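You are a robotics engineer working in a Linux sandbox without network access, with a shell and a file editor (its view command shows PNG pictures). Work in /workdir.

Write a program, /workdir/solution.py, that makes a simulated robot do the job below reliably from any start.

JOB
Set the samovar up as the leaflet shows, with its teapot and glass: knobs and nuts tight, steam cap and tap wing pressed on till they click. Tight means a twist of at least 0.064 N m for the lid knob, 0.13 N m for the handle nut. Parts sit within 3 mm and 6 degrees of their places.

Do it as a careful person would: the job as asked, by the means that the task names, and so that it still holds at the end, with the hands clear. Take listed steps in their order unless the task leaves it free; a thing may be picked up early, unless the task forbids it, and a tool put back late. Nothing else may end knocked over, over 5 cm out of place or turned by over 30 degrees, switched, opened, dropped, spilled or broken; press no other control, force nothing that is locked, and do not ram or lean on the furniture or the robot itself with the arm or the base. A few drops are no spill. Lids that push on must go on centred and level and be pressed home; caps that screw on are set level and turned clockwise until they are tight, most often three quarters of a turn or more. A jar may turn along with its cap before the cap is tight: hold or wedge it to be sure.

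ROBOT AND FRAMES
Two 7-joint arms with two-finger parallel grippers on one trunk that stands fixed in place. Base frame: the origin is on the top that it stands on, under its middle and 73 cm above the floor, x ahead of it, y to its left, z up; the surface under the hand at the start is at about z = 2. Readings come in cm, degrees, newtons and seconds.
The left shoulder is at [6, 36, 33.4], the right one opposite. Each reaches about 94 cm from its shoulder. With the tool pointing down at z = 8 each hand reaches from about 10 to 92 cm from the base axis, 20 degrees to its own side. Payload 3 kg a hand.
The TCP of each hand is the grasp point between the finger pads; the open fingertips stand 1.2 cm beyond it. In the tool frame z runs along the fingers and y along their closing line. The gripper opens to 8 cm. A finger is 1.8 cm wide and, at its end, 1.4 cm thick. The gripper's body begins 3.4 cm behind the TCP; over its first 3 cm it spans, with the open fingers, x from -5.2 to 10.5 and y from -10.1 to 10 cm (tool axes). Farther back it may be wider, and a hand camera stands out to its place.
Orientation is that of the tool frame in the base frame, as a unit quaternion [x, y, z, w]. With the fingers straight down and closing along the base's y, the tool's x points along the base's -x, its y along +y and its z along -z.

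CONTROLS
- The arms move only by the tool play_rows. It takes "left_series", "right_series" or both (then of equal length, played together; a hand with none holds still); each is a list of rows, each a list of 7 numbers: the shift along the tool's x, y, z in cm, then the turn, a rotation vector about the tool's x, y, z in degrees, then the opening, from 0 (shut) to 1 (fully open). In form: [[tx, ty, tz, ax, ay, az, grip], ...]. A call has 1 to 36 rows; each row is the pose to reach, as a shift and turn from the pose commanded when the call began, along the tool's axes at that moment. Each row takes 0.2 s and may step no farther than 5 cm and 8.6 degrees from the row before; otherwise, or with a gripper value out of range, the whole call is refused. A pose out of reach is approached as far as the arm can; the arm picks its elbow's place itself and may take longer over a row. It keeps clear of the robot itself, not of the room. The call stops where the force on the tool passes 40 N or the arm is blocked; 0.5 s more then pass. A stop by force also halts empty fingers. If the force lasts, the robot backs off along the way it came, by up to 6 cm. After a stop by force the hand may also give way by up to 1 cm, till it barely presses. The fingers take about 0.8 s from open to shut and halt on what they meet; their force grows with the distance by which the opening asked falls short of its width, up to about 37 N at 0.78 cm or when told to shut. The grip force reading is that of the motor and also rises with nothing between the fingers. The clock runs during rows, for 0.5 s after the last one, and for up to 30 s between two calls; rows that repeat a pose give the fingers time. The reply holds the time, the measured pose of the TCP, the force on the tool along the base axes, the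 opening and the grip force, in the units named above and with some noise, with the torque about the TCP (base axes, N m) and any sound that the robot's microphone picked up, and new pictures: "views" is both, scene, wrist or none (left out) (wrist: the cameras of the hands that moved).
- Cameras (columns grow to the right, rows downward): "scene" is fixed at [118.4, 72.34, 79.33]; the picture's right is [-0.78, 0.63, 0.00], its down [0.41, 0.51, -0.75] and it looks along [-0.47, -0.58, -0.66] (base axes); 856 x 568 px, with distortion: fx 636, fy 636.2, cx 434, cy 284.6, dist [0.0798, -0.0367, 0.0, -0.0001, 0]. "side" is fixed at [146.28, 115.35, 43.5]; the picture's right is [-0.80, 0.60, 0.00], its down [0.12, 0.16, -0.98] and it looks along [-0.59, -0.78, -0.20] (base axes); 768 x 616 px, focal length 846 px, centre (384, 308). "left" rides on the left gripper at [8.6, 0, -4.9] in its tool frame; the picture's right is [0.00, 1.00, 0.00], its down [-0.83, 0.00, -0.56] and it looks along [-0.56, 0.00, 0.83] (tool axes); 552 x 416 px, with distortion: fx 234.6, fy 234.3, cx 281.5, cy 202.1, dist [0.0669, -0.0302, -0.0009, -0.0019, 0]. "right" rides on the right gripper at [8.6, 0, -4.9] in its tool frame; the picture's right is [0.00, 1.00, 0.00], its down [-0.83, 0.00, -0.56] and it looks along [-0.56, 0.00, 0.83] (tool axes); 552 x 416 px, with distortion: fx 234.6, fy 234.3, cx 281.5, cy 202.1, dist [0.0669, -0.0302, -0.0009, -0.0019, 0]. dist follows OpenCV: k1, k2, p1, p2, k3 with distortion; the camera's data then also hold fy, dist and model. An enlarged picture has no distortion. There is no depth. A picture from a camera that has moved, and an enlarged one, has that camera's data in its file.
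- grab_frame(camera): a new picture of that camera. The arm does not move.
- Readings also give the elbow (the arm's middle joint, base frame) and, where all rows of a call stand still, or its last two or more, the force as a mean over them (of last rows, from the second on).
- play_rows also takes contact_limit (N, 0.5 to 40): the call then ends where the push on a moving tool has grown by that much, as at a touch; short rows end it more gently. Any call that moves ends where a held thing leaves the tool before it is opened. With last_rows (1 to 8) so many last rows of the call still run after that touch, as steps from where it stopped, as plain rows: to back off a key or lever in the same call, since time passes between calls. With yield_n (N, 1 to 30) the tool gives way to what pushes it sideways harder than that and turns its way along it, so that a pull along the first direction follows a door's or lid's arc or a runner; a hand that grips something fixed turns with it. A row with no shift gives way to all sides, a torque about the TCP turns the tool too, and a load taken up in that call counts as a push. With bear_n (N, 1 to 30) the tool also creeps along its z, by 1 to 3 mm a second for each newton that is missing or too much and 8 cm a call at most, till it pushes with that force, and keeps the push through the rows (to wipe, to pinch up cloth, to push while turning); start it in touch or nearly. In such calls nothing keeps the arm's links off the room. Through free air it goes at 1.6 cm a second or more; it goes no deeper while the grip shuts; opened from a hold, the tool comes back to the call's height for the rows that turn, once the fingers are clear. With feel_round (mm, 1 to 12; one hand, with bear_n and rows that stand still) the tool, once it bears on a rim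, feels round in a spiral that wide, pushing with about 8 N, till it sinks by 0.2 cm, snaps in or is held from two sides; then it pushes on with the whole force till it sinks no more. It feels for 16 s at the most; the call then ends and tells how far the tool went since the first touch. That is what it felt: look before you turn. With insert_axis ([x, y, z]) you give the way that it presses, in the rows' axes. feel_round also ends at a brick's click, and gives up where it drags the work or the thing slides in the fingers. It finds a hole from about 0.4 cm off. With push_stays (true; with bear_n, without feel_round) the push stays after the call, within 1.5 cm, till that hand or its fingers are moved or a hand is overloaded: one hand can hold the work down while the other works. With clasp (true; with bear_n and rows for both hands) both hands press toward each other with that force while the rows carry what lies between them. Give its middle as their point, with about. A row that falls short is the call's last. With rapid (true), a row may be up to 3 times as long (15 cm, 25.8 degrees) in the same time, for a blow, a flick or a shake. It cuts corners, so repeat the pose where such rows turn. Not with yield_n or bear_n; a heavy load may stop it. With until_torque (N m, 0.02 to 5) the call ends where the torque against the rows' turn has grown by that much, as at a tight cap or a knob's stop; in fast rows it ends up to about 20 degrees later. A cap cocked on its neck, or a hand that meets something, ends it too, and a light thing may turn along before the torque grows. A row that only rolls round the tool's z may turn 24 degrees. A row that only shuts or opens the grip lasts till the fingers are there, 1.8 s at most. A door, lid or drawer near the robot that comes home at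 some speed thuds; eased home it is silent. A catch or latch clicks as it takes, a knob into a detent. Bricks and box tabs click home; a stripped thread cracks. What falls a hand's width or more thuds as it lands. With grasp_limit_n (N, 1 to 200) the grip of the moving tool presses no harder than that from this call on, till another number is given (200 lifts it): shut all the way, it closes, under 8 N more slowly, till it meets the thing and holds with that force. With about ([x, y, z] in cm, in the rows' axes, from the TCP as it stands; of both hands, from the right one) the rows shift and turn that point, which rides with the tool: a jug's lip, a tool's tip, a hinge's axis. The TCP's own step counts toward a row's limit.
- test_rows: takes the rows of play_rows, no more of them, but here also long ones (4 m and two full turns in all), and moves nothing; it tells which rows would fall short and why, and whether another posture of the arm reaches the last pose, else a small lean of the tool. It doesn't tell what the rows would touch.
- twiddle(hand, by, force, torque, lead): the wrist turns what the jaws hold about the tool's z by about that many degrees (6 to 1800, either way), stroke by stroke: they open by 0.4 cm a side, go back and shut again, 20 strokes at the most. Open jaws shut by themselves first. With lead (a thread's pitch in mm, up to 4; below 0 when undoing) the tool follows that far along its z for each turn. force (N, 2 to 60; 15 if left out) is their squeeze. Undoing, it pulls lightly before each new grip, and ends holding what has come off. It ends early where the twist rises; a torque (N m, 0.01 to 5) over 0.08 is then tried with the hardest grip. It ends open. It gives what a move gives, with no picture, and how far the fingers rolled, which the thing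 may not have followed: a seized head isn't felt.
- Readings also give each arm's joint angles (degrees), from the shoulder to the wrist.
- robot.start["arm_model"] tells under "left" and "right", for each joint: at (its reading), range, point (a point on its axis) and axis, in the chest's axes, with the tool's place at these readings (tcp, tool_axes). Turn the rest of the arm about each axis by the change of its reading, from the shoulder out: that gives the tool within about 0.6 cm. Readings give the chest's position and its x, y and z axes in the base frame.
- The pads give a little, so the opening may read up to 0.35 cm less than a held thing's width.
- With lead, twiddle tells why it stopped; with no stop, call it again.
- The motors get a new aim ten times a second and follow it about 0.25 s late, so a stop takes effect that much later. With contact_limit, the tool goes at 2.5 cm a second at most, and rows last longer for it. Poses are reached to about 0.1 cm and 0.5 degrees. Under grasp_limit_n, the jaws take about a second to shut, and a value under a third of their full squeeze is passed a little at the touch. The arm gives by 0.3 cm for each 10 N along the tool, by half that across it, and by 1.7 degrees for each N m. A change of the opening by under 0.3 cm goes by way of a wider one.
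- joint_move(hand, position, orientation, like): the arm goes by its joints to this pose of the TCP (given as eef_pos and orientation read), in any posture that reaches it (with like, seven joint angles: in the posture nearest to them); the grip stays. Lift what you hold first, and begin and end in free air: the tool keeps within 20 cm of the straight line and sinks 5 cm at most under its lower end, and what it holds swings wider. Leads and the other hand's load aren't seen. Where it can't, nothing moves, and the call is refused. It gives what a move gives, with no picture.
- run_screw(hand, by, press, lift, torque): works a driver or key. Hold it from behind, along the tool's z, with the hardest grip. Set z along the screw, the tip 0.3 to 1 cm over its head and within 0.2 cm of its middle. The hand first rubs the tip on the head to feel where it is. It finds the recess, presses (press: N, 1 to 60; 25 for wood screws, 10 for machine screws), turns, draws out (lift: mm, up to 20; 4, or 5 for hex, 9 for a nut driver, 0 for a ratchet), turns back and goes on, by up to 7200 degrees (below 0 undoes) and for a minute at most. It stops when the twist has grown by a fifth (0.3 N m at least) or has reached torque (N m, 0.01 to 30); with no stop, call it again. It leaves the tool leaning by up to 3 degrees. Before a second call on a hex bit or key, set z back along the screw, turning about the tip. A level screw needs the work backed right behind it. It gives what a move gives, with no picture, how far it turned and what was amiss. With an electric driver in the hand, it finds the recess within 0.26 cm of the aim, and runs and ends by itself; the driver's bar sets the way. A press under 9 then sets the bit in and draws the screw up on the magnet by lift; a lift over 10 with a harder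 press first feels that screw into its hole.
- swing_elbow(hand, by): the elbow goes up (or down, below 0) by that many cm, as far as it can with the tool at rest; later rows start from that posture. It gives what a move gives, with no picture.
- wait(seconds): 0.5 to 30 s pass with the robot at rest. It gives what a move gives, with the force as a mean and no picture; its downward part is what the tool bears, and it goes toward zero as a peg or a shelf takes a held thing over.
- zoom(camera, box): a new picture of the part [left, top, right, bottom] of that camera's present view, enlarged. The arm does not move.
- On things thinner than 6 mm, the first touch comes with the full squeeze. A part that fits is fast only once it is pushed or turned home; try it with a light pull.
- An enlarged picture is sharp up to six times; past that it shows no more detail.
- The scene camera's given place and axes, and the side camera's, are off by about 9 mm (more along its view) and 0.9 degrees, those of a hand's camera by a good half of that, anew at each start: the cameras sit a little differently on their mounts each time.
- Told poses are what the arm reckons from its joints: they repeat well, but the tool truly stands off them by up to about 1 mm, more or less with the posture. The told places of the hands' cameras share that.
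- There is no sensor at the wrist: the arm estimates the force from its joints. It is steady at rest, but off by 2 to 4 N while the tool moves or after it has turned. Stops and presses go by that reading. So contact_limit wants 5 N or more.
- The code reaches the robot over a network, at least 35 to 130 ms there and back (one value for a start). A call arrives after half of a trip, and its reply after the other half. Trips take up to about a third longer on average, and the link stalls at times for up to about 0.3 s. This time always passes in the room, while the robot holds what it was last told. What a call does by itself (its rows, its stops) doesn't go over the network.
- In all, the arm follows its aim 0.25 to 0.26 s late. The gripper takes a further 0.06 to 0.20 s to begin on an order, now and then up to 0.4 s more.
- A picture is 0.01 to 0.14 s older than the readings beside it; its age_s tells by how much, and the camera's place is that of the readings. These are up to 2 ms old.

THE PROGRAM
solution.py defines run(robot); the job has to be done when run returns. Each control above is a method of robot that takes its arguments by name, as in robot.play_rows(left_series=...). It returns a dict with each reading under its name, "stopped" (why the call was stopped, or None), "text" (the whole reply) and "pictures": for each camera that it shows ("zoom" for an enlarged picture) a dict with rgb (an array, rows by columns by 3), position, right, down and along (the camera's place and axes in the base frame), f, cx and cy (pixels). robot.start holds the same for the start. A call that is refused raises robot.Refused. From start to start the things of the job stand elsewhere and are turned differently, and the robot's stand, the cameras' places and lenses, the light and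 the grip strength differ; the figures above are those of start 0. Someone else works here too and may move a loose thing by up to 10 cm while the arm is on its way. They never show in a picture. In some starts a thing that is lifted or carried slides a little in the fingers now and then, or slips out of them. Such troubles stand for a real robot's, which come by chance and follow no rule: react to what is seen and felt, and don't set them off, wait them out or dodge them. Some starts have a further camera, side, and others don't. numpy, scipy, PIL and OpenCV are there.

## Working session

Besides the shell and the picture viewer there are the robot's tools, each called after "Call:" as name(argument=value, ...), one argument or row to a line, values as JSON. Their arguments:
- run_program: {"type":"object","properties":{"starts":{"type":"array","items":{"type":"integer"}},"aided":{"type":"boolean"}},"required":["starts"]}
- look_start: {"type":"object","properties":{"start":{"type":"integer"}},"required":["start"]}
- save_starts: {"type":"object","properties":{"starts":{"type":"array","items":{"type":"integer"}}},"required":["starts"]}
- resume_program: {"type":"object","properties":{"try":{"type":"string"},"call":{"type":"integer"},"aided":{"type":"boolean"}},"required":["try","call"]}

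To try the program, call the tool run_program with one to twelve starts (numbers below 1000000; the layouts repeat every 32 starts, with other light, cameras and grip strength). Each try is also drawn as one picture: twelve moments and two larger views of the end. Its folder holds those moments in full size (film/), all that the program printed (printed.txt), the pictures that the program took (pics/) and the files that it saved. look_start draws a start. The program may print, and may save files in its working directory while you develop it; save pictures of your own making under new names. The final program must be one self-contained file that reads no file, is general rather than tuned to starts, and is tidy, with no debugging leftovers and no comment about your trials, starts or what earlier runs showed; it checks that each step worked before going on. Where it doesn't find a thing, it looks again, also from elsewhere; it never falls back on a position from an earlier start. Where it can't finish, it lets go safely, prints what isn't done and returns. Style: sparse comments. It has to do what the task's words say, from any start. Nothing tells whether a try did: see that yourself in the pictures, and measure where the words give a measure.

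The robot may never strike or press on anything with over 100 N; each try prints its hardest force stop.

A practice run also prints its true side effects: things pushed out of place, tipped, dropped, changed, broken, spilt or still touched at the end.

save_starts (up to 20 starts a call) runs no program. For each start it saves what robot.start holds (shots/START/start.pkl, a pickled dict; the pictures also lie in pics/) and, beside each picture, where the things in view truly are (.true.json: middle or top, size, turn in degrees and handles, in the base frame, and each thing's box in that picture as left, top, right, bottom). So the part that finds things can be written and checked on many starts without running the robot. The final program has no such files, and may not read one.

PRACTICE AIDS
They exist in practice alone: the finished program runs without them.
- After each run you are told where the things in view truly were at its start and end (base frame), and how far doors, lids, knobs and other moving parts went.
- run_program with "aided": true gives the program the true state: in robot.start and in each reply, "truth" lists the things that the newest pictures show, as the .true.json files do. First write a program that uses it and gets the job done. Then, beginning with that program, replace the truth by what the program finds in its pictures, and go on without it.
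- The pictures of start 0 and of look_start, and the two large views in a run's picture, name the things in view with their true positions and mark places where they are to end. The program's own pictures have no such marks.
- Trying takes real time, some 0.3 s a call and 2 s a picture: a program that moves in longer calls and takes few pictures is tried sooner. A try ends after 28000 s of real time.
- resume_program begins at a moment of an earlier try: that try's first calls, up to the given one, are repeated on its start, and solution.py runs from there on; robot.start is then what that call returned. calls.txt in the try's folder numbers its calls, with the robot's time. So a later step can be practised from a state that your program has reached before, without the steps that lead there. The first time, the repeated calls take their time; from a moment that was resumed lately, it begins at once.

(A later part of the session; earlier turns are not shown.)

```bash
cd /workdir; cat src/g_* src/h_*
```

```text
# ---------------------------------------------------------------- what stands where

TABLE, MAT = 2.0, 2.8
CORNERS = grid([0, 1], [0, 1], [0, 1])


class Thing:
    def __init__(self, name, T):
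        self.name, self.shape, self.T = name, SHAPES[name], T
        self.fitted, self.fast, self.screwed, self.credit = False, False, 0.0, 0.0

    @property
    def middle(self):
        return apply(self.T, self.shape.middle)

    @property
    def cloud(self):
        return apply(self.T, self.shape.cloud)

    @property
    def tilt(self):
        return tilt(self.T)

    @property
    def loose(self):
        return not self.fitted and not isinstance(self.shape, Deck)

    def turn(self, R):
        self.T = pose(R @ self.T[:3, :3], self.middle - R @ self.T[:3, :3] @ self.shape.middle)


class Scene:
    def __init__(self):
        self.things, self.wall, self.mishaps = [], -55.0, []

    def named(self, name):
        return [t for t in self.things if t.name == name]

    def lacks(self, name):
        return 1 + (name in PAIRS) - len(self.named(name))

    def taken(self, thing):
        """Whether a known thing fills the room that this one would need."""
        P = thing.middle + 0.5 * (thing.cloud - thing.middle)
        return any(t.shape.wraps(apply(inv(t.T), P)).mean() > 0.2 for t in self.things)

    def ground(self, P):
        height = np.full(np.shape(P)[:-1], TABLE)
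        for thing in self.things:
            if isinstance(thing.shape, Deck):
                height[thing.shape.covers(apply(inv(thing.T), P))] = TABLE + thing.shape.sheet.high
        return height

    def room(self, P):
        """How far points stay from the wall, the window sill and the strip where the leaflet stands."""
        x, y, z = np.moveaxis(P, -1, 0)
        sill = np.max([75 - x, y - self.wall - 7, np.abs(z - 23.5) - 2], 0)
        leaflet = np.max([0.9 * (x - 41) + 0.43 * (z - TABLE), z - 31, 20 - x, -20 - y], 0)
        return np.min([y - self.wall, sill, leaflet], 0)

    def settle(self, thing):
        """Rests a measured pose on the ground."""
        floor = self.ground(thing.cloud[thing.shape.cloud[:, 2] < 0.05])
        if thing.name in REVERSIBLE and thing.tilt > 120:
            thing.turn(rot(thing.T[:3, 1], 180))
            return self.settle(thing)
        if thing.tilt < (2 + 15 / thing.shape.radius if np.ptp(floor) == 0 else 2.5):
            thing.turn(align(thing.T[:3, 2], UP))
        drop = (thing.cloud[:, 2] - self.ground(thing.cloud)).min()
        if abs(drop) < (0.5 if thing.tilt < 0.1 else 0.15):
            thing.T = shifted(thing.T, -drop * UP)

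    def drop(self, thing):
        """Gives a thing that was let go the pose it will most likely come to."""
        if min(thing.tilt, 180 - thing.tilt) < 30:
            thing.turn(align(thing.T[:3, 2], UP * np.sign(90 - thing.tilt)))
        self.settle(thing)

    def free_spots(self, thing, near):
        """Places within easy reach that have level ground and the most room about them."""
        left, right = sorted(t.T[1, 3] for t in self.things if "mat" in t.name)
        spots = grid(np.arange(47, 78), np.arange(left - 10, right + 12), [0])
        heights = self.ground(spots[:, None] + (thing.shape.radius + 0.5 if thing.tilt > 30 else thing.shape.foot + 0.7) * level(np.arange(0, 360, 30.0)))
        spots[:, 2] = heights[:, 0]
        P = self.obstacles(thing).tops
        P = P[P[:, 2] > MAT + 0.1][::2]
        room = (norm(spots[:, None, :2] - P[:, :2]) - 0.3 * np.minimum(P[:, 2] - TABLE, 15)).min(1)
        merit = np.minimum(room, thing.shape.radius + 7) - norm(spots - near) / 20 - np.maximum(spots[:, 0] - 70, 0) / 3
        on_tray = SHAPES["body"].covers(apply(inv(self.named("body")[0].T), spots))
        merit[(np.ptp(heights, axis=1) > 0) | on_tray | (room < thing.shape.high[1] - 0.5)] = -np.inf
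        found = []
        while len(found) < 4 and np.isfinite(merit.max()):
            found.append(spots[merit.argmax()])
            merit[norm(spots - found[-1]) < 10] = -np.inf
        return found

    def others(self, *but):
        return [(t.shape, t.T) for t in self.things if t not in but]

    def obstacles(self, *but):
        unseen = grid(range(45, 90, 3), range(-50, 55, 3), [20])
        return Obstacles(self, np.vstack([t.cloud for t in self.things if t not in but] + [unseen] * self.lacks("body")))


def hand_boxes(gap, sweep=0.0, wider=0.0):
    """The hand as boxes in the tool's axes (low corners, high corners) while it backs off by sweep and opens wider."""
    g, w = gap / 2, (gap + wider) / 2
    finger = [(0.9, g, w + 1.45, -0.65, 1.2), (1, g + 0.8, w + 2.1, -1.5, -0.65), (1, g + 1.15, w + 2.6, -3.4, -1.5)]
    boxes = [(-x, min(s * y0, s * y1), z0, x, max(s * y0, s * y1), z1) for x, y0, y1, z0, z1 in finger for s in (1, -1)]
    boxes += [(-2.1, -10.1, -5, 2.1, 10.1, -3.4), (-3, -10.1, -11, 3, 10.1, -5), (-5.2, -1.7, -8.1, 0, 1.7, -4.4),
              (7.6, -1.3, -8.3, 10.2, 1.3, -4.9), (0, -1.3, -10, 11, 1.3, -6), (-4.5, -4.5, -16, 4.5, 8.8, -11)]
    return np.array(boxes)[:, :3] - UP * sweep, np.array(boxes)[:, 3:]


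def box_corners(T, boxes):
    low, high = boxes
    corners = (low[:, None] + CORNERS * (high - low)[:, None]).reshape(-1, 3)
    return corners @ T[..., :3, :3].swapaxes(-1, -2) + T[..., None, :3, 3]


def box_gap(P, boxes):
    low, high = boxes
    return norm(np.maximum(np.maximum(low - P[:, None], P[:, None] - high), 0)).min(initial=5.0)


class Obstacles:
    def __init__(self, scene, points):
        self.scene, self.points, self.tree = scene, points, cKDTree(points)
        order = np.argsort(-points[:, 2])
        self.tops = points[order[np.unique(np.round(points[order, :2] / 0.5) @ [1000, 1], return_index=True)[1]]]
        self.coarse = cKDTree(points[order[np.unique(np.round(points[order] / 1.2) @ [1e6, 1000, 1], return_index=True)[1]]])

    def above_ground(self, T, boxes):
        P = box_corners(T, boxes)
        return (P[..., 2] - self.scene.ground(P)).min(-1)

    def room(self, T, boxes):
        return self.scene.room(box_corners(T, boxes)).min(-1)

    def hand_gap(self, tool, boxes):
        P = apply(inv(tool), self.points[self.tree.query_ball_point(apply(tool, [2, 0, -8]), 19)])
        return min(box_gap(P[((P > boxes[0].min(0) - 1.5) & (P < boxes[1].max(0) + 1.5)).all(1)], boxes), self.room(tool, boxes))

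    def arm_gap(self, arm, q):
        centres, radii = arm.chain.spheres(q)
        gaps = [self.coarse.query(centres, distance_upper_bound=10)[0], centres[..., 2] - MAT, self.scene.room(centres) - 1]
        return (np.min(gaps, 0) - radii).min(-1)

    def leeway(self, arm, tool, q):
        return np.minimum(self.arm_gap(arm, q), self.room(tool, hand_boxes(8)))

    def posture(self, arm, tool):
        """The joint angles that reach a pose with the least strain and the most room, and how awkward they are."""
        q, cost = (a[0] for a in arm.chain.postures(tool[None], 2.0))
        for some in ([cost.argmin()], np.argsort(cost)[:40]):
            room = self.arm_gap(arm, q[some])
            if room[0] > 4 or np.isinf(cost.min()):
                break
        cost = cost[some] + np.where(room > 0.6, 3 / np.clip(room, 0.6, 4) - 0.75, np.inf)
        return q[some][cost.argmin()], cost.min()

    def rise(self, T, boxes, margin):
        """How far boxes at T must go up to pass over everything."""
        corners = box_corners(T, boxes)[:, :2]
        P = self.tops[((self.tops[:, :2] > corners.min(0) - 2 * margin) & (self.tops[:, :2] < corners.max(0) + 2 * margin)).all(1)]
        P, down = apply(inv(T), P)[:, None], -T[2, :3] + 1e-9
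        t0, t1 = (boxes[0] - margin - P) / down, (boxes[1] + margin - P) / down
        enter, leave = np.minimum(t0, t1).max(-1), np.maximum(t0, t1).min(-1)
        return leave[enter < leave].max(initial=margin - self.above_ground(T, boxes))

    def headroom(self, arm, tool, margin):
        """How far the hand and its load must go up from this pose to pass over everything."""
        rise = self.rise(tool, hand_boxes(max(arm.gap, arm.opening)), margin)
        if arm.load:
            rise = max(rise, self.rise(tool @ arm.hold, np.swapaxes(arm.load.shape.boxes, 0, 1), margin))
        return rise
# ---------------------------------------------------------------- routes and grasps

def attitude(arm, tool):
    """A tool pose as position, turn about the upright (within the wrist's range) and lean."""
    lean = align(-UP, tool[:3, 2])
    middle = heading(tool[:3, 3] - 20 * tool[:3, 2] - arm.chain.shoulder) - 45 * arm.side
    turn = heading((lean.T @ tool[:3, :3] @ DOWN)[:, 0])
    return np.r_[tool[:3, 3], middle + wrap(turn - middle), rotvec(lean)]


def from_attitude(a):
    return pose(Rotation.from_rotvec(a[..., 4:], degrees=True).as_matrix() @ rot("z", a[..., 3]) @ DOWN, a[..., :3])


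def route(arm, goal, posture, obstacles):
    """A way to the goal over whatever stands between: two legs, and the joint angles to take between them."""
    a, b = attitude(arm, arm.tool), attitude(arm, goal)
    t = np.linspace(0, 1, 2 + int(max(norm(b[:2] - a[:2]) / 1.5, norm(b[3:] - a[3:]) / 9)))
    inward = unit((arm.chain.shoulder * [1, 0.5, 0] - (a[:3] + b[:3]) / 2) * [1, 1, 0])
    usual = 1.0 if len(t) < 10 else 2.5
    wanted = min(2.3, *obstacles.leeway(arm, np.array([arm.tool, goal]), np.array([arm.joints, posture]))) - 0.3
    ramp, options = np.linspace(0, 1, 6), []
    for margin, bow, extra in ((usual, 0, 0), (usual, 8, 0), (usual, 0, 7), (2, 18, 0), (2, 12, 10), (1, 0, 0), (1, 8, 16), (1, -8, 0)):
        way = a + t[:, None] * (b - a)
        way[:, :3] += np.sin(np.pi * t)[:, None] * (bow * inward + extra * UP)
        floor = way[:, 2] + np.maximum([obstacles.headroom(arm, T, margin) for T in from_attitude(way)], 0)
        way[:, 2] = np.minimum(np.maximum.accumulate(floor), np.maximum.accumulate(floor[::-1])[::-1])
        top = from_attitude(way)
        tools = np.r_[between(arm.tool, top[0], ramp[:-1]), top, between(top[-1], goal, ramp[1:])]
        q = np.array([arm.chain.follow(arm.joints, tools), arm.chain.follow(posture, tools[::-1])[::-1]])
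        misses = norm((arm.chain.tool(q) - tools) @ [10, 0, 0, 1])
        before, after = np.maximum(wanted - obstacles.leeway(arm, tools, q), 0) + 0.3 * np.maximum(misses - 0.5, 0)
        faults = np.maximum(np.maximum.accumulate(before), np.maximum.accumulate(after[::-1])[::-1])
        k = 5 + np.argmin((faults + norm(q[0] - q[1]) / 1000)[5:-5])
        options.append((faults[k], len(options), tools[:k + 1], q[:, k], tools[k + 1:]))
        if faults[k] == 0:
            break
    if min(options)[0] > 0: note("route fault", min(options)[0])  #DBG
    return min(options)[2:]


# For each part, the bands that may be held, the best first: the width between the pads, the height on the axis,
# and how far beyond the TCP that point may lie.
HOLDS = {
    "tube": [(3.8, 13.5, (0.3, 0.7)), (3.8, 11, (0.3,)), (3.8, 7.5, (0.3,))],
    "lid": [(4.8, 2.3, (0.55, 0.85))],
    "cap": [(1.7, 0.85, (0.6, 0.9, 1.1))],
    "knob": [(1.9, 1.6, (0.6, 0.9, 1.05))],
    "grip": [(2.34, 2.1, (0.3, 0.7, 0.9))],
    "nut": [(1.86, 0.9, (0.55, 0.9, 1.05))],
    "spindle": [(1.9, 2.85, (0.6, 0.9, 1.05))],
    "wing": [(3.1, 2.55, (0.2, 0.6)), (0.5, 2.4, (0.2, 0.6)), (1.9, 0.8, (0.6, 0.9, 1.05))],
    "crown": [(5.8, 3.35, (0.3, 0.7)), (4.86, 0.9, (0.3, 0.7))],
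    "teapot": [(5.2, 6.55, (0.7, 1.0))],
    "strainer": [(5.2, 4.22, (0.65,)), (4.14, 2.2, (0.3,)), (4.14, 1, (0.3,))],
    "potlid": [(1.4, 2.35, (0.45, 0.8)), (5, 0.75, (0.6, 0.9))],
    "holder": [(4.2, 2.4, (0.3, 0.7)), (4.2, 1, (0.3,))],
    "glass": [(4.4, 7, (0.3, 0.7)), (3.55, 1.5, (0.3, 0.7))],
}


class Grasp:
    """A tool pose in the part's frame that closes across its axis and leans from it by the pitch."""

    def __init__(self, tool, width, pitch, cost):
        self.tool, self.width, self.pitch, self.cost = tool, width, pitch, cost
        self.opening = min(width + 1.4, 8.0)


def grasps(name, T, pitches, bands=9):
    side = np.cross(UP, T[:3, 2]) @ T[:3, :3]
    found = []
    for rank, (width, height, depths) in enumerate(HOLDS[name][:bands]):
        turns = np.arange(0, 360, 10) + (heading(side) if tilt(T) > 45 else 0)
        if name == "wing" and rank < 2:
            turns = np.array([0, 180]) + 90 * rank
        for (k, depth), pitch in itertools.product(enumerate(depths), pitches):
            tools = backed(pose(rot("z", turns) @ DOWN @ rot("y", pitch), UP * height), depth)
            found += [Grasp(tool, width, pitch, 1.2 * rank + 0.5 * k + abs(pitch) / 25) for tool in tools]
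    return found


Plan = collections.namedtuple("Plan", "cost thing arm grasp goal final")


def cheapest(plans):
    return min(filter(None, plans), key=lambda plan: plan.cost, default=None)


def remembered(method):
    """Keeps a planner's answers for arguments that are all but the same."""
    @functools.wraps(method)
    def recall(self, *arguments):
        key = method, *((a.round(2) + 0).tobytes() if isinstance(a, np.ndarray) else a for a in arguments)
            self.known[key] = method(self, *arguments)
    return recall


class Planner:
    """Picks the arm, the grasp and the goal that leave the most room for moving one thing."""

    def __init__(self, scene, arms, thing, *ignored):
        self.scene, self.arms, self.thing = scene, arms, thing
        self.obstacles = scene.obstacles(thing, *ignored)
        self.known = {}

    @remembered
    def hand_cost(self, tool, opening, way_in):
        obstacles, boxes = self.obstacles, hand_boxes(opening, way_in)
        gap = obstacles.hand_gap(tool, boxes) if obstacles.above_ground(tool, boxes) > 0.05 else 0
        if gap < 0.1 or obstacles.rise(backed(tool, way_in), hand_boxes(opening), 0.05) > 0:
            return np.inf
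        return 0.4 / min(gap, 1.5)

    @remembered
    def cost(self, arm, tool, opening, way_in):
        """How awkward it is to come straight down, and then so far along the fingers, to this pose."""
        cost = self.hand_cost(tool, opening, way_in)
        if np.isfinite(cost):
            cost += self.obstacles.posture(arm, tool)[1]
        if np.isfinite(cost) and way_in:
            cost += 0.3 * self.obstacles.posture(arm, shifted(backed(tool, way_in), UP))[1]
        for hand, failed in self.scene.mishaps:
            change = inv(failed) @ tool
            cost += (hand == arm.hand) * 2 * np.exp(-norm(np.r_[change[:3, 3] / 3, rotvec(change[:3, :3]) / 40]) ** 2)
        return cost

    @remembered
    def fits(self, tool, width):
        return box_gap(apply(inv(tool), self.thing.shape.cloud), hand_boxes(width + 0.5, 6, 1.1)) > 0.08

    def delivery(self, arm, grasp, goals, turn=0.0, bound=np.inf, extra=None):
        """The cheapest of the (penalty, pose) goals for a grasp, as its cost and pose."""
        best = (bound, None)
        for penalty, goal in goals(grasp):
            if penalty + 0.25 < best[0]:
                tool = goal @ grasp.tool
                cost = penalty + self.cost(arm, tool, grasp.width + 0.8, 0)
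                if cost < best[0]:
                    cost += abs(attitude(arm, tool)[3] - turn) / 900 + (extra(self, arm, tool) if extra else 0)
                    best = min(best, (cost, goal), key=lambda option: option[0])
        return best

    def best(self, T, choices, goals, bound, extra=None):
        """The cheapest plan that takes the thing from pose T to one of the goals."""
        tools, best = T @ np.array([g.tool for g in choices]), None
        able = np.flatnonzero(self.obstacles.above_ground(tools, hand_boxes(1)) > 0)
        ranked = [(choices[i].cost + strain, arm, choices[i]) for arm in self.arms if len(able)
                  for i, strain in zip(able, arm.chain.solve(tools[able])[1]) if np.isfinite(strain)]
        for least, arm, grasp in sorted(ranked, key=lambda r: r[0]):
            if least + 0.6 > bound:
                break
            tool = T @ grasp.tool
            taking = grasp.cost + self.cost(arm, tool, grasp.opening, 6)
            if taking + 0.3 < bound and self.fits(grasp.tool, grasp.width):
                turn = attitude(arm, tool)[3]
                taking += abs(turn - attitude(arm, arm.tool)[3]) / 900
                cost, goal = self.delivery(arm, grasp, goals, turn, bound - taking, extra)
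                if goal is not None:
                    best = Plan(taking + cost, self.thing, arm, grasp, goal, bool(extra))
                    bound = 0.96 * best.cost
        return best

    def spots(self):
        return self.scene.free_spots(self.thing, (self.thing.middle + self.scene.named("body")[0].middle) / 2)

    def rests(self, grasp, banned=()):
        """Goals on free spots: upright, or so nearly that the thing stands up by itself, or else lying."""
        shape = self.thing.shape
        tipping = np.degrees(np.arctan2(shape.foot, 0.6 * shape.height))
        for slant, penalty in ((0, 0), (6, 1), (12, 2), (18, 4), (90, 9), (100, 10), (180, 18)):
            lean = grasp.pitch - np.copysign(slant, grasp.pitch)
            if abs(lean) <= 65 and not 0.6 * tipping < slant < 90:
                Rs = rot("z", np.arange(0, 360, 45.0)) @ DOWN @ rot("y", lean) @ grasp.tool[:3, :3].T
                offsets = Rs @ shape.middle * [1, 1, 0] + UP * (shape.cloud @ Rs[0, 2]).min()
                for rank, spot in enumerate(self.spots):
                    for goal in pose(Rs, spot - offsets):
                        shunned = sum(3 * np.exp(-norm((goal - T)[:3] * [1, 1, 1, 0.2]).sum() / 2) for T in banned)
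                        yield penalty + 0.3 * rank + (slant > 45) * (1 + goal[0, 2]) + shunned, goal

    def aside(self, T, banned=()):
        """The cheapest plan that takes the thing from pose T to a free spot."""
        ends = [T, T @ self.thing.shape.flip][:1 + (self.thing.name in REVERSIBLE and tilt(T) > 45)]
        plans = []
        for end in ends:
            pitches = [p for p in np.arange(-180, 181, 7.5) if abs(abs(p) - tilt(end)) < 55]
            plan = self.best(end, grasps(self.thing.name, end, pitches), functools.partial(self.rests, banned=banned), 40)
            if plan:
                grasp = Grasp(inv(T) @ end @ plan.grasp.tool, plan.grasp.width, plan.grasp.pitch, 0)
                plans.append(plan._replace(grasp=grasp, goal=plan.goal @ inv(end) @ T))
        return cheapest(plans)

    def towards(self, T, direct, stages=2):
        """The first move of a series that takes the thing from pose T to its seat by way of so many free spots at most."""
        plan, banned = direct(self, T) if tilt(T) < 25 else None, []
        while stages and len(banned) < 2 + 2 * stages and not (plan and plan.cost < 6):
            first = self.aside(T, banned)
            if not first or plan and first.cost + 2 > plan.cost:
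                break
            rested = Thing(self.thing.name, first.goal)
            self.scene.drop(rested)
            then = self.towards(rested.T, direct, (stages - 1) * (rested.tilt > 25))
            if then:
                return cheapest([plan, first._replace(cost=first.cost + then.cost + 1)])
            banned.append(first.goal)
        return plan

    @remembered
    def swing(self, arm, tool):
        """How far the opened hand can roll back and forth about a screwed part."""
        turns = np.arange(-140, 141, 5.0)
        tools = tool @ pose(rot("z", turns))
        q, strain = arm.chain.solve(tools)
        ends = []
        for way in (-1, 1):
            i = middle = len(turns) // 2
            while 0 < i < 2 * middle and strain[i + way] < strain[middle] + 0.4 and np.abs(q[i + way] - q[i]).max() < 60:
                if self.hand_cost(tools[i + way], 2.95, 0) > 1.3:
                    break
                i += way
            ends.append(turns[i])
        return ends
```

```bash
cd /workdir; cat src/i_* src/j_*
```

```text
# ---------------------------------------------------------------- finding things

BY_SIZE = [["body"], ["teapot", "lid", "tube"], ["crown", "potlid", "strainer", "holder", "glass"],
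           ["grip", "wing", "spindle", "knob", "nut", "cap"]]
REDNESS, YELLOWNESS = np.float32([1, -2, 1]), np.float32([0, 1, -1])
TINTS = {**dict.fromkeys(SHAPES, (-0.1, 0.45)), **dict.fromkeys(["teapot", "potlid"], (-1.5, -0.15)),
         **dict.fromkeys(["body", "lid", "crown", "wing", "spindle", "nut"], (0.65, 2.5))}


def middle_value(stack):
    """The median along the first axis, leaving out NaN."""
    stack = np.sort(stack, 0)
    return np.take_along_axis(stack, np.isfinite(stack).sum(0, keepdims=True) // 2, 0)[0]


@functools.lru_cache(None)
def template(shape, solids, direction):
    P, D = shape.edges(shape.middle + 42 * unit(direction), shape.radius / 9, solids)
    some = np.linspace(0, len(P) - 1, min(len(P), 40)).astype(int)
    return P[some] - shape.middle, D[some]


class EdgeMap:
    """How much better than by chance a view bears out an edge of each direction at each spot."""

    def __init__(self, view, point):
        self.view = view
        shrink = min(1.0, 11 / view.scale(point))
        gx, gy = gradients(cv2.resize(view.rgb, None, fx=shrink, fy=shrink, interpolation=cv2.INTER_AREA))
        a, b = dot(gx, gx) - dot(gy, gy), 2 * dot(gx, gy)
        slope, normal = np.sqrt(np.hypot(a, b)), np.arctan2(b, a) / 2
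        v, u = np.indices(slope.shape, np.float32)
        beside = [cv2.remap(slope, u + s * np.cos(normal), v + s * np.sin(normal), cv2.INTER_LINEAR) for s in (1, -1)]
        grain = 0.002 + 2 * float(np.median(slope[::4, ::4]))
        ridge = np.where(slope >= np.maximum(*beside), np.maximum(slope - grain, 0) / (slope + 0.015), 0)
        layers = []
        for k in range(8):
            near = cv2.dilate(ridge * (np.abs(np.cos(normal - k * np.pi / 8)) > 0.945), np.ones((3, 3), np.uint8))
            near = cv2.resize(np.maximum(near, 0.6 * cv2.dilate(near, np.ones((3, 3), np.uint8))), None, fx=0.5, fy=0.5)
            layers.append(near - cv2.blur(near, (11, 11)))
        self.layers = (100 * np.stack(layers, -1)).astype(np.int8)
        self.shrink, self.strong = shrink / 2, self.layers.max(-1) > 33
        self.open = np.pad(np.ones(np.array(self.layers.shape[:2]) - 2, np.uint8), 1)
        for shape, T in view.fingers:
            self.cover(shape, T)

    def cells(self, P, offsets=np.zeros((1, 3))):
        """The flat index of the cell that shows each point, moved by each offset."""
        view, (rows, columns) = self.view, self.open.shape
        lens = view.camera[:3, :3] @ np.c_[np.r_[np.eye(2) * view.f, [view.centre + 0.5]] * self.shrink, UP]
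        u, v, w = (np.add.outer(a, b) for a, b in zip(np.float32(offsets @ lens).T, np.float32((P - view.eye) @ lens).T))
        return (v / w).clip(0, rows - 1).astype(np.int32) * columns + (u / w).clip(0, columns - 1).astype(np.int32)

    def cover(self, shape, T):
        """Takes a known thing out of the picture."""
        for solid, hull in zip(shape.solids, shape.hulls):
            outline = cv2.convexHull((self.view.project(apply(T, hull.points[hull.vertices])) * self.shrink).round().astype(np.int32))
            if solid is not getattr(shape, "sheet", None):
                cv2.fillConvexPoly(self.open, outline, 0)
            cv2.polylines(self.open, [outline], True, 0, 2)
        self.layers *= self.open[..., None].view(np.int8)

    def busy(self, P):
        density = cv2.blur(self.strong * self.open * np.float32(1), (23, 23))
        cells = self.cells(P)[0]
        return (density.take(cells) > 0.07) * self.open.take(cells), self.open.take(cells)

    def agreement(self, shape, solids, R, middles):
        """For the shape's middle at each place: the evidence for its outline, and how much of that is in sight."""
        sums = np.zeros((2, len(middles)))
        inside = np.flatnonzero(self.view.shows(self.view.project(middles), -20))
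        directions = np.round(4 * unit(self.view.eye - middles[inside]) @ R).astype(int)
        _, firsts, group = np.unique(directions @ [81, 9, 1], return_index=True, return_inverse=True)
        for k, first in enumerate(firsts):
            P, D = (A @ R.T for A in template(shape, solids, tuple(directions[first])))
            some = inside[group == k]
            run = self.view.project(middles[some[0]] + P + 0.01 * D) - self.view.project(middles[some[0]] + P)
            layer = np.round(np.arctan2(run[:, 0], -run[:, 1]) * 8 / np.pi).astype(np.int32) % 8
            cells = self.cells(middles[some], P)
            sums[:, some] = self.layers.take(cells * 8 + layer[:, None]).sum(0) / 100, self.open.take(cells).sum(0)
        return sums / 40


def leanings(tilts, step, span=360):
    return [rot(level(turn), tilt) for tilt in tilts for turn in np.arange(0.0, span, step)]


class Finder:
    """Searches views of a part of the table for the things that the scene lacks."""

    def __init__(self, scene, views, low, high):
        self.scene, self.hints = scene, []
        self.spots = grid(np.arange(low[0], high[0], 0.35), np.arange(low[1], high[1], 0.35), [TABLE + 1.5])
        self.maps = [EdgeMap(v, v.eye + v.camera[:3, 2] * (TABLE - v.eye[2]) / min(v.camera[2, 2], -0.3)) for v in views]
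        self.cover(scene.things)

    def cover(self, things):
        for edges, thing in itertools.product(self.maps, things):
            edges.cover(thing.shape, thing.T)
        busy, seen = np.sum([edges.busy(self.spots) for edges in self.maps], 0)
        self.busy = self.spots[busy > 0.55 * seen]

    def score(self, shape, solids, R, middles):
        evidence, seen = sum(edges.agreement(shape, solids, R, middles) for edges in self.maps)
        return evidence / (seen + 0.6)

    def resting(self, shape, R, spots):
        """The shape's middle where it would rest over each spot."""
        if isinstance(shape, Deck):
            return spots * [1, 1, 0] + UP * TABLE + shape.middle
        P = (shape.cloud - shape.middle) @ R.T
        feet = P[np.unique((P @ (0.12 * level(np.arange(0, 360, 45.0)) - UP).T).argmax(0))]
        return np.c_[spots[:, :2], (self.scene.ground(spots[:, None] + feet) - feet[:, 2]).max(1)]

    def guesses(self, name, stage, spots, count):
        shape, found = SHAPES[name], []
        solids = shape.solids if name == "wing" else shape.core
        for R, spin in itertools.product(attitudes(name, stage), range(0, 180, 30 if name == "wing" else 180)):
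            R = R @ rot("z", spin)
            middles = self.resting(shape, R, spots)
            scores = self.score(shape, solids, R, middles)
            for _ in range(min(count, len(scores))):
                i = scores.argmax()
                found.append((scores[i], R, middles[i]))
                scores[norm(middles - middles[i]) < 1.5] = -1
        kept = []
        for score, R, middle in sorted(found, key=lambda f: -f[0]):
            if len(kept) < count and not any(norm(middle - m) < 1.5 and angle(R[:, 2], S[:, 2]) < 40 for _, S, m in kept):
                kept.append((score, R, middle))
        return [self.weigh(Thing(name, pose(R, middle - R @ shape.middle))) for score, R, middle in kept if score > 0.05]

    def spun(self, shape, T):
        turns = rot("z", np.arange(0, 360, min(6, 35 / shape.radius)))
        middle = apply(T, [shape.middle])
        return T @ pose(max(turns, key=lambda R: self.score(shape, shape.trim, T[:3, :3] @ R, middle)[0]))

    def showing(self, thing):
        """For each place that was looked from, the view that shows the most of the thing."""
        cloud, best = thing.cloud[::7], {}
        for share, view in sorted(((m.open.take(m.cells(cloud)).mean(), m.view) for m in self.maps), key=lambda s: s[0]):
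            if share > 0.35:
                best[tuple(view.eye.round())] = view
        return list(best.values())

    def weigh(self, thing):
        """Fits a guess to the views and notes how credible it is."""
        shape = thing.shape
        if shape.trim:
            thing.T = self.spun(shape, thing.T)
        views = self.showing(thing)
        free = freedom([0.2, 0.2, 0], [0, 0, 1]) if thing.name == "body" else freedom(0.22, [6, 6, 4 * bool(shape.trim)], thing.T[:3, :3])
        thing.T, support = fit(alone(shape), thing.T, views, free, 0.7, self.scene.others())
        thing.credit = 0.0
        if support:
            tint = middle_value(np.concatenate([view.colours(thing.cloud) for view in views]) @ YELLOWNESS)
            score = self.score(shape, shape.solids, thing.T[:3, :3], thing.middle[None])[0]
            thing.credit = support + score - abs(tint - np.clip(tint, *TINTS[thing.name]))
        return thing

    def second_thoughts(self, thing):
        """The most credible of all the ways that the thing could rest in about its place."""
        spots = self.spots[norm(self.spots[:, :2] - thing.middle[:2]) < 1.5]
        rivals = [g for stage in (1, 2) if thing.credit < 0.75 and thing.loose for g in self.guesses(thing.name, stage, spots, stage)]
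        return max([thing, *rivals], key=lambda t: t.credit - 0.02 * (t is not thing))

    def search(self, names):
        """Adds to the scene those of the named things that it lacks and the views show."""
        guesses = []
        for stage, enough in enumerate((0.38,) if names == ["body"] else (0.6, 0.6, 0.47)):
            for name in filter(self.scene.lacks, names):
                count = 1 if name == "body" else self.scene.lacks(name) + 2 + stage
                guesses += self.guesses(name, stage, self.spots if SHAPES[name].radius > 7.5 else self.busy, count)
            found = []
            for thing in sorted(guesses, key=lambda t: -t.credit):
                if thing.credit > enough and self.scene.lacks(thing.name) and not self.scene.taken(thing):
                    found.append(self.second_thoughts(thing))
                    self.scene.things.append(found[-1])
            if found:
                self.cover(found)
        self.hints += [t for t in guesses if self.scene.lacks(t.name) and t.credit > 0.25 and not self.scene.taken(t)]


def attitudes(name, stage):
    """The ways that a thing may rest: upright, then leaning, then lying or upside down."""
    step = 360 / np.ceil(7 * SHAPES[name].radius + 8)
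    lying = leanings([90], step, 180 if name in REVERSIBLE else 360)
    return [[np.eye(3)], leanings([9], 60) + leanings([18], 36), lying * (name != "lid") + [DOWN] * (name not in REVERSIBLE)][stage]


def find_mats(views):
    P = grid(np.arange(40, 96, 0.25), np.arange(-64, 64, 0.25), [MAT]).reshape(224, 512, 3)
    red = middle_value([view.colours(P) @ REDNESS for view in views]) > 0.3
    _, labels, stats, _ = cv2.connectedComponentsWithStats(cv2.morphologyEx(np.uint8(red), cv2.MORPH_OPEN, np.ones((7, 7))))
    patches = [P[labels == k][:, :2] for k in np.argsort(-stats[1:, cv2.CC_STAT_AREA])[:2] + 1]
    for name, patch in zip(("peg mat", "cup mat"), sorted(patches, key=lambda p: p[:, 1].mean())):
        centre, (a, b), turn = cv2.minAreaRect(np.float32(patch))
        T = pose(rot("z", wrap(2 * turn + 180 * (a < b)) / 2), (*centre, TABLE))
        yield Thing(name, fit(alone(SHAPES[name]), T, views, freedom([0.5, 0.4, 0], [0, 0, 1.5]), 1.2)[0])


def find_wall(views, mat):
    """The wall stands just beyond the table's right edge."""
    across = np.arange(-72, mat.T[1, 3] - 13, 0.25)
    P = grid(np.arange(66, 86, 0.5), across, [TABLE]).reshape(-1, len(across), 3)
    tint = middle_value(middle_value([view.colours(P) @ YELLOWNESS for view in views]))
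    return across[np.nan_to_num(tint[2:] - tint[:-2]).argmax() + 1] - 1.2


def true_up(arms, views, scene):
    """Turns each camera about its TCP and shifts the mats and the body till all views of them agree."""
    for reach in (0.5, 0.25):
        matches = []
        for (i, thing), view in itertools.product(enumerate(scene.things), views):
            P, D = sight(view, thing.shape, thing.T, scene.others(thing), 7)
            if len(P) > 10:
                B = np.zeros((6, 2 + len(scene.things), 3))
                B[3:, arms.index(view.arm)] = 0.4 * view.tool[:3, :3]
                B[:, 2 + i] = freedom([0.3, 0.3, 0], [0, 0, 0.5])
                B[:3, 2 + i, 2] = np.radians(0.5) * np.cross(UP, view.tool[:3, 3] - thing.middle)
                matches.append((Match(view, P, D, view.tool[:3, 3], reach), B.reshape(6, -1)))
        x = np.zeros(6 + 3 * len(scene.things))
        for width in np.geomspace(reach / 2, 0.06, 8):
            terms = [(B, *match.equations(B @ x, width)) for match, B in matches]
            x = np.linalg.solve(20 * np.eye(len(x)) + sum(B.T @ A @ B for B, A, _ in terms), sum(B.T @ b for B, _, b in terms))
        for arm, turn in zip(arms, x.reshape(-1, 3)):
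            arm.mount = pose(rot(turn, -0.4 * norm(turn))) @ arm.mount
        for thing, (dx, dy, turn) in zip(scene.things, x.reshape(-1, 3)[2:]):
            thing.T = shifted(thing.T @ pose(rot("z", 0.5 * turn)), [0.3 * dx, 0.3 * dy, 0])
        for view in views:
            view.camera = view.tool @ view.arm.mount
# ---------------------------------------------------------------- moving about and looking

WORKTOP = np.array([[42.0, -60.0], [94.0, 56.0]])


class Cell:
    """Both arms at the table."""

    def __init__(self, robot):
        self.arms = [Arm(robot, hand) for hand in HANDS]
        self.scene, self.sweeps = Scene(), 0

    @property
    def body(self):
        return self.scene.named("body")[0]

    def travel(self, arm, goal, work=None):
        """Takes the hand to the goal, and the arm into the posture that suits the work pose near it."""
        obstacles, work, step = self.scene.obstacles(arm.load), goal if work is None else work, 3.5 if arm.load else 4.8
        posture = arm.chain.follow(obstacles.posture(arm, work)[0], between(work, goal, np.linspace(0, 1, 4)))[-1]
        first, postures, second = route(arm, goal, posture, obstacles)
        if norm(np.subtract(*arm.chain.spheres(postures)[0])).max() > np.clip(obstacles.arm_gap(arm, posture) / 3, 0.4, 2):
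            arm.reach(*first, step=step)
            arm.take_posture(first[-1], postures[1])
            first = []
        arm.reach(*first, *second, step=step)

    def park(self, arm):
        rest = pose(DOWN, (42, 7 + 49 * arm.side, 42))
        if norm(arm.tool[:3, 3] - rest[:3, 3]) > 2:
            self.travel(arm, rest)

    def go(self, arm, goal, work=None):
        self.park(self.arms[arm is self.arms[0]])
        self.travel(arm, goal, work)

    def station(self, eye, points):
        """Brings a hand's camera to the eye point, facing the points. Gives that arm, or None."""
        obstacles, options = self.scene.obstacles(), []
        for arm in self.arms:
            tools = []
            for turn, slant in itertools.product(range(0, 360, 15), (10, 18, 26, 34)):
                R = rot("z", turn) @ DOWN
                R = align(R @ rot("y", -slant) @ UP, unit(points - eye).mean(0)) @ R
                tools.append(pose(R, eye - R @ arm.mount[:3, 3]))
            for tool, q, strain in zip(tools, *arm.chain.solve(np.array(tools))):
                change = attitude(arm, tool) - attitude(arm, arm.tool)
                effort = strain + angle(tool[:3, 2], -UP) / 30 + abs(change[3]) / 400 + norm(change[:3]) / 150
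                options.append((effort - arm.side * eye[1] / 25 - 6 * arm.frames(tool, points).mean(), arm, tool, q))
        for cost, arm, tool, q in sorted(options, key=lambda o: o[0]):
            if np.isfinite(cost) and obstacles.headroom(arm, tool, 2) <= 0 and obstacles.leeway(arm, tool, q) > 2:
                with contextlib.suppress(Trouble):
                    self.go(arm, tool)
                    return arm
                break
        return None

    def sweep(self):
        """Views of the whole worktop, each patch from several sides, and from other places each time."""
        size = np.ptp(WORKTOP, axis=0) / [2, 4]
        square = grid([0, 0.5, 1], [0, 0.5, 1])
        patches = [np.c_[WORKTOP[0] + (cell + square) * size, np.full(9, TABLE + 1)] for cell in grid(range(2), range(4))]
        change = self.sweeps % 3
        eyes = [(42 + 5 * change, 15 - 5 * change, 47), (76 + 2 * change, 15 - 4 * change, 44), (76, 40 - 3 * change, 44), (42 + 6 * change, 40, 47)]
        views = []
        for side, (x, y, z) in itertools.product((-1, 1), eyes):
            near = [patch for patch in patches if abs(patch[:, 1].mean() - y * side) < 33]
            arm = self.station(np.array([x, y * side, z + 2 * change]), np.vstack(near))
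            views += [arm.view(patch) for patch in near if arm]
        self.sweeps += 1
        return views

    def circle(self, centre, radius):
        """Views of one patch from all round."""
        patch = centre * [1, 1, 0] + UP * MAT + radius * level(np.arange(0, 360, 45.0))
        views = []
        for bearing in (135, 45, -45, -135):
            eyes = (centre * [1, 1, 0] + out * level(bearing) - [back, 0, 0] + UP * (z + radius)
                    for out, back, z in ((13, 0, 24), (11, 3, 32), (8, 10, 26)))
            arm = next(filter(None, (self.station(eye, patch) for eye in eyes)), None)
            views += [arm.view(patch)] if arm else []
        return views

    def update(self, views, low, high):
        """Checks the loose things within bounds against the views and seeks the missing. Gives doubtful finds."""
        scene = self.scene
        doubted = [t for t in scene.things if t.loose and ((low < t.middle[:2]) & (t.middle[:2] < high)).all()]
        scene.things = [t for t in scene.things if t not in doubted]
        finder = Finder(scene, views, low, high)
        for names in BY_SIZE:
            kept = [t for t in doubted if t.name in names and (finder.weigh(t) if len(finder.showing(t)) > 1 else t).credit > 0.47]
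            scene.things += kept
            finder.cover(kept)
            finder.search(names)
        for thing in scene.things:
            if thing.loose:
                scene.settle(thing)
        dbg_scene(self, doubted)  #DBG
        return sorted(finder.hints, key=lambda t: -t.credit)

    def survey(self):
        """Finds everything on the table."""
        views, fixed = self.sweep(), Scene()
        fixed.things += find_mats(views)
        Finder(fixed, views, *WORKTOP).search(["body"])
        if len(fixed.things) < 3:
            raise Trouble("the samovar's body or a mat was not found")
        true_up(self.arms, views, fixed)
        for thing in self.scene.things:
            if thing.fitted:
                thing.T = fixed.things[2].T @ inv(self.body.T) @ thing.T
        self.scene.things = fixed.things + [t for t in self.scene.things if t.loose or t.fitted]
        self.scene.wall = wall = find_wall(views, fixed.things[0])
        for hint in self.update(views, (41, wall + 2), (94, wall + 120))[:5]:
            if self.scene.lacks(hint.name):
                self.look_around(hint.middle, hint.shape.radius + 4)

    def look_around(self, centre, radius):
        self.update(self.circle(centre, radius), centre[:2] - radius, centre[:2] + radius)

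    def in_sight(self, arm, tool, points, *but):
        """The share of the points that the camera would see from this pose of the hand."""
        eye, seen = apply(tool, arm.mount[:3, 3]), arm.frames(tool, points)
        for shape, T in self.scene.others(arm.load, *but) + ([(arm.load.shape, tool @ arm.hold)] if arm.load else []):
            seen &= ~shape.hides(apply(inv(T), points), apply(inv(T), eye))
        return seen.mean()

    def vantage(self, arm, hover, points, *but):
        """A pose near the hover pose that sees the points from another side, at best from straight above."""
        obstacles, eye, target = self.scene.obstacles(arm.load), apply(hover, arm.mount[:3, 3]), points.mean(0)
        over = (target - eye) * [1, 1, 0]
        best = (-np.inf, shifted(hover, 3 * UP))
        for shift in (over, 0.6 * over, *np.multiply.outer([7, 12], level(heading(over) + np.arange(0, 360, 60.0))).reshape(-1, 3)):
            tool = shifted(hover, shift)
            tool = shifted(tool, UP * max(1.5, obstacles.headroom(arm, tool, 1.2)))
            q, strain = obstacles.posture(arm, tool)
            if np.isfinite(strain) and obstacles.leeway(arm, tool, q) > 1:
                ray = apply(tool, arm.mount[:3, 3]) - target
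                merit = min(angle(ray, eye - target), 25) / 10 - angle(ray, UP) / 40 - norm(ray) / 12 - strain
                best = max(best, (merit + 5 * self.in_sight(arm, tool, points, *but), tool), key=lambda option: option[0])
        return best[1]

    def approach(self, arm, hover, work, points, *but):
        """Views of the points from the side and then from the hover pose, where the hand stays."""
        self.go(arm, self.vantage(arm, hover, points[::1 + len(points) // 24], *but))
        side = arm.view(points, 1.0)
        self.go(arm, hover, work)
        return [side, arm.view(points, 1.0)]
```

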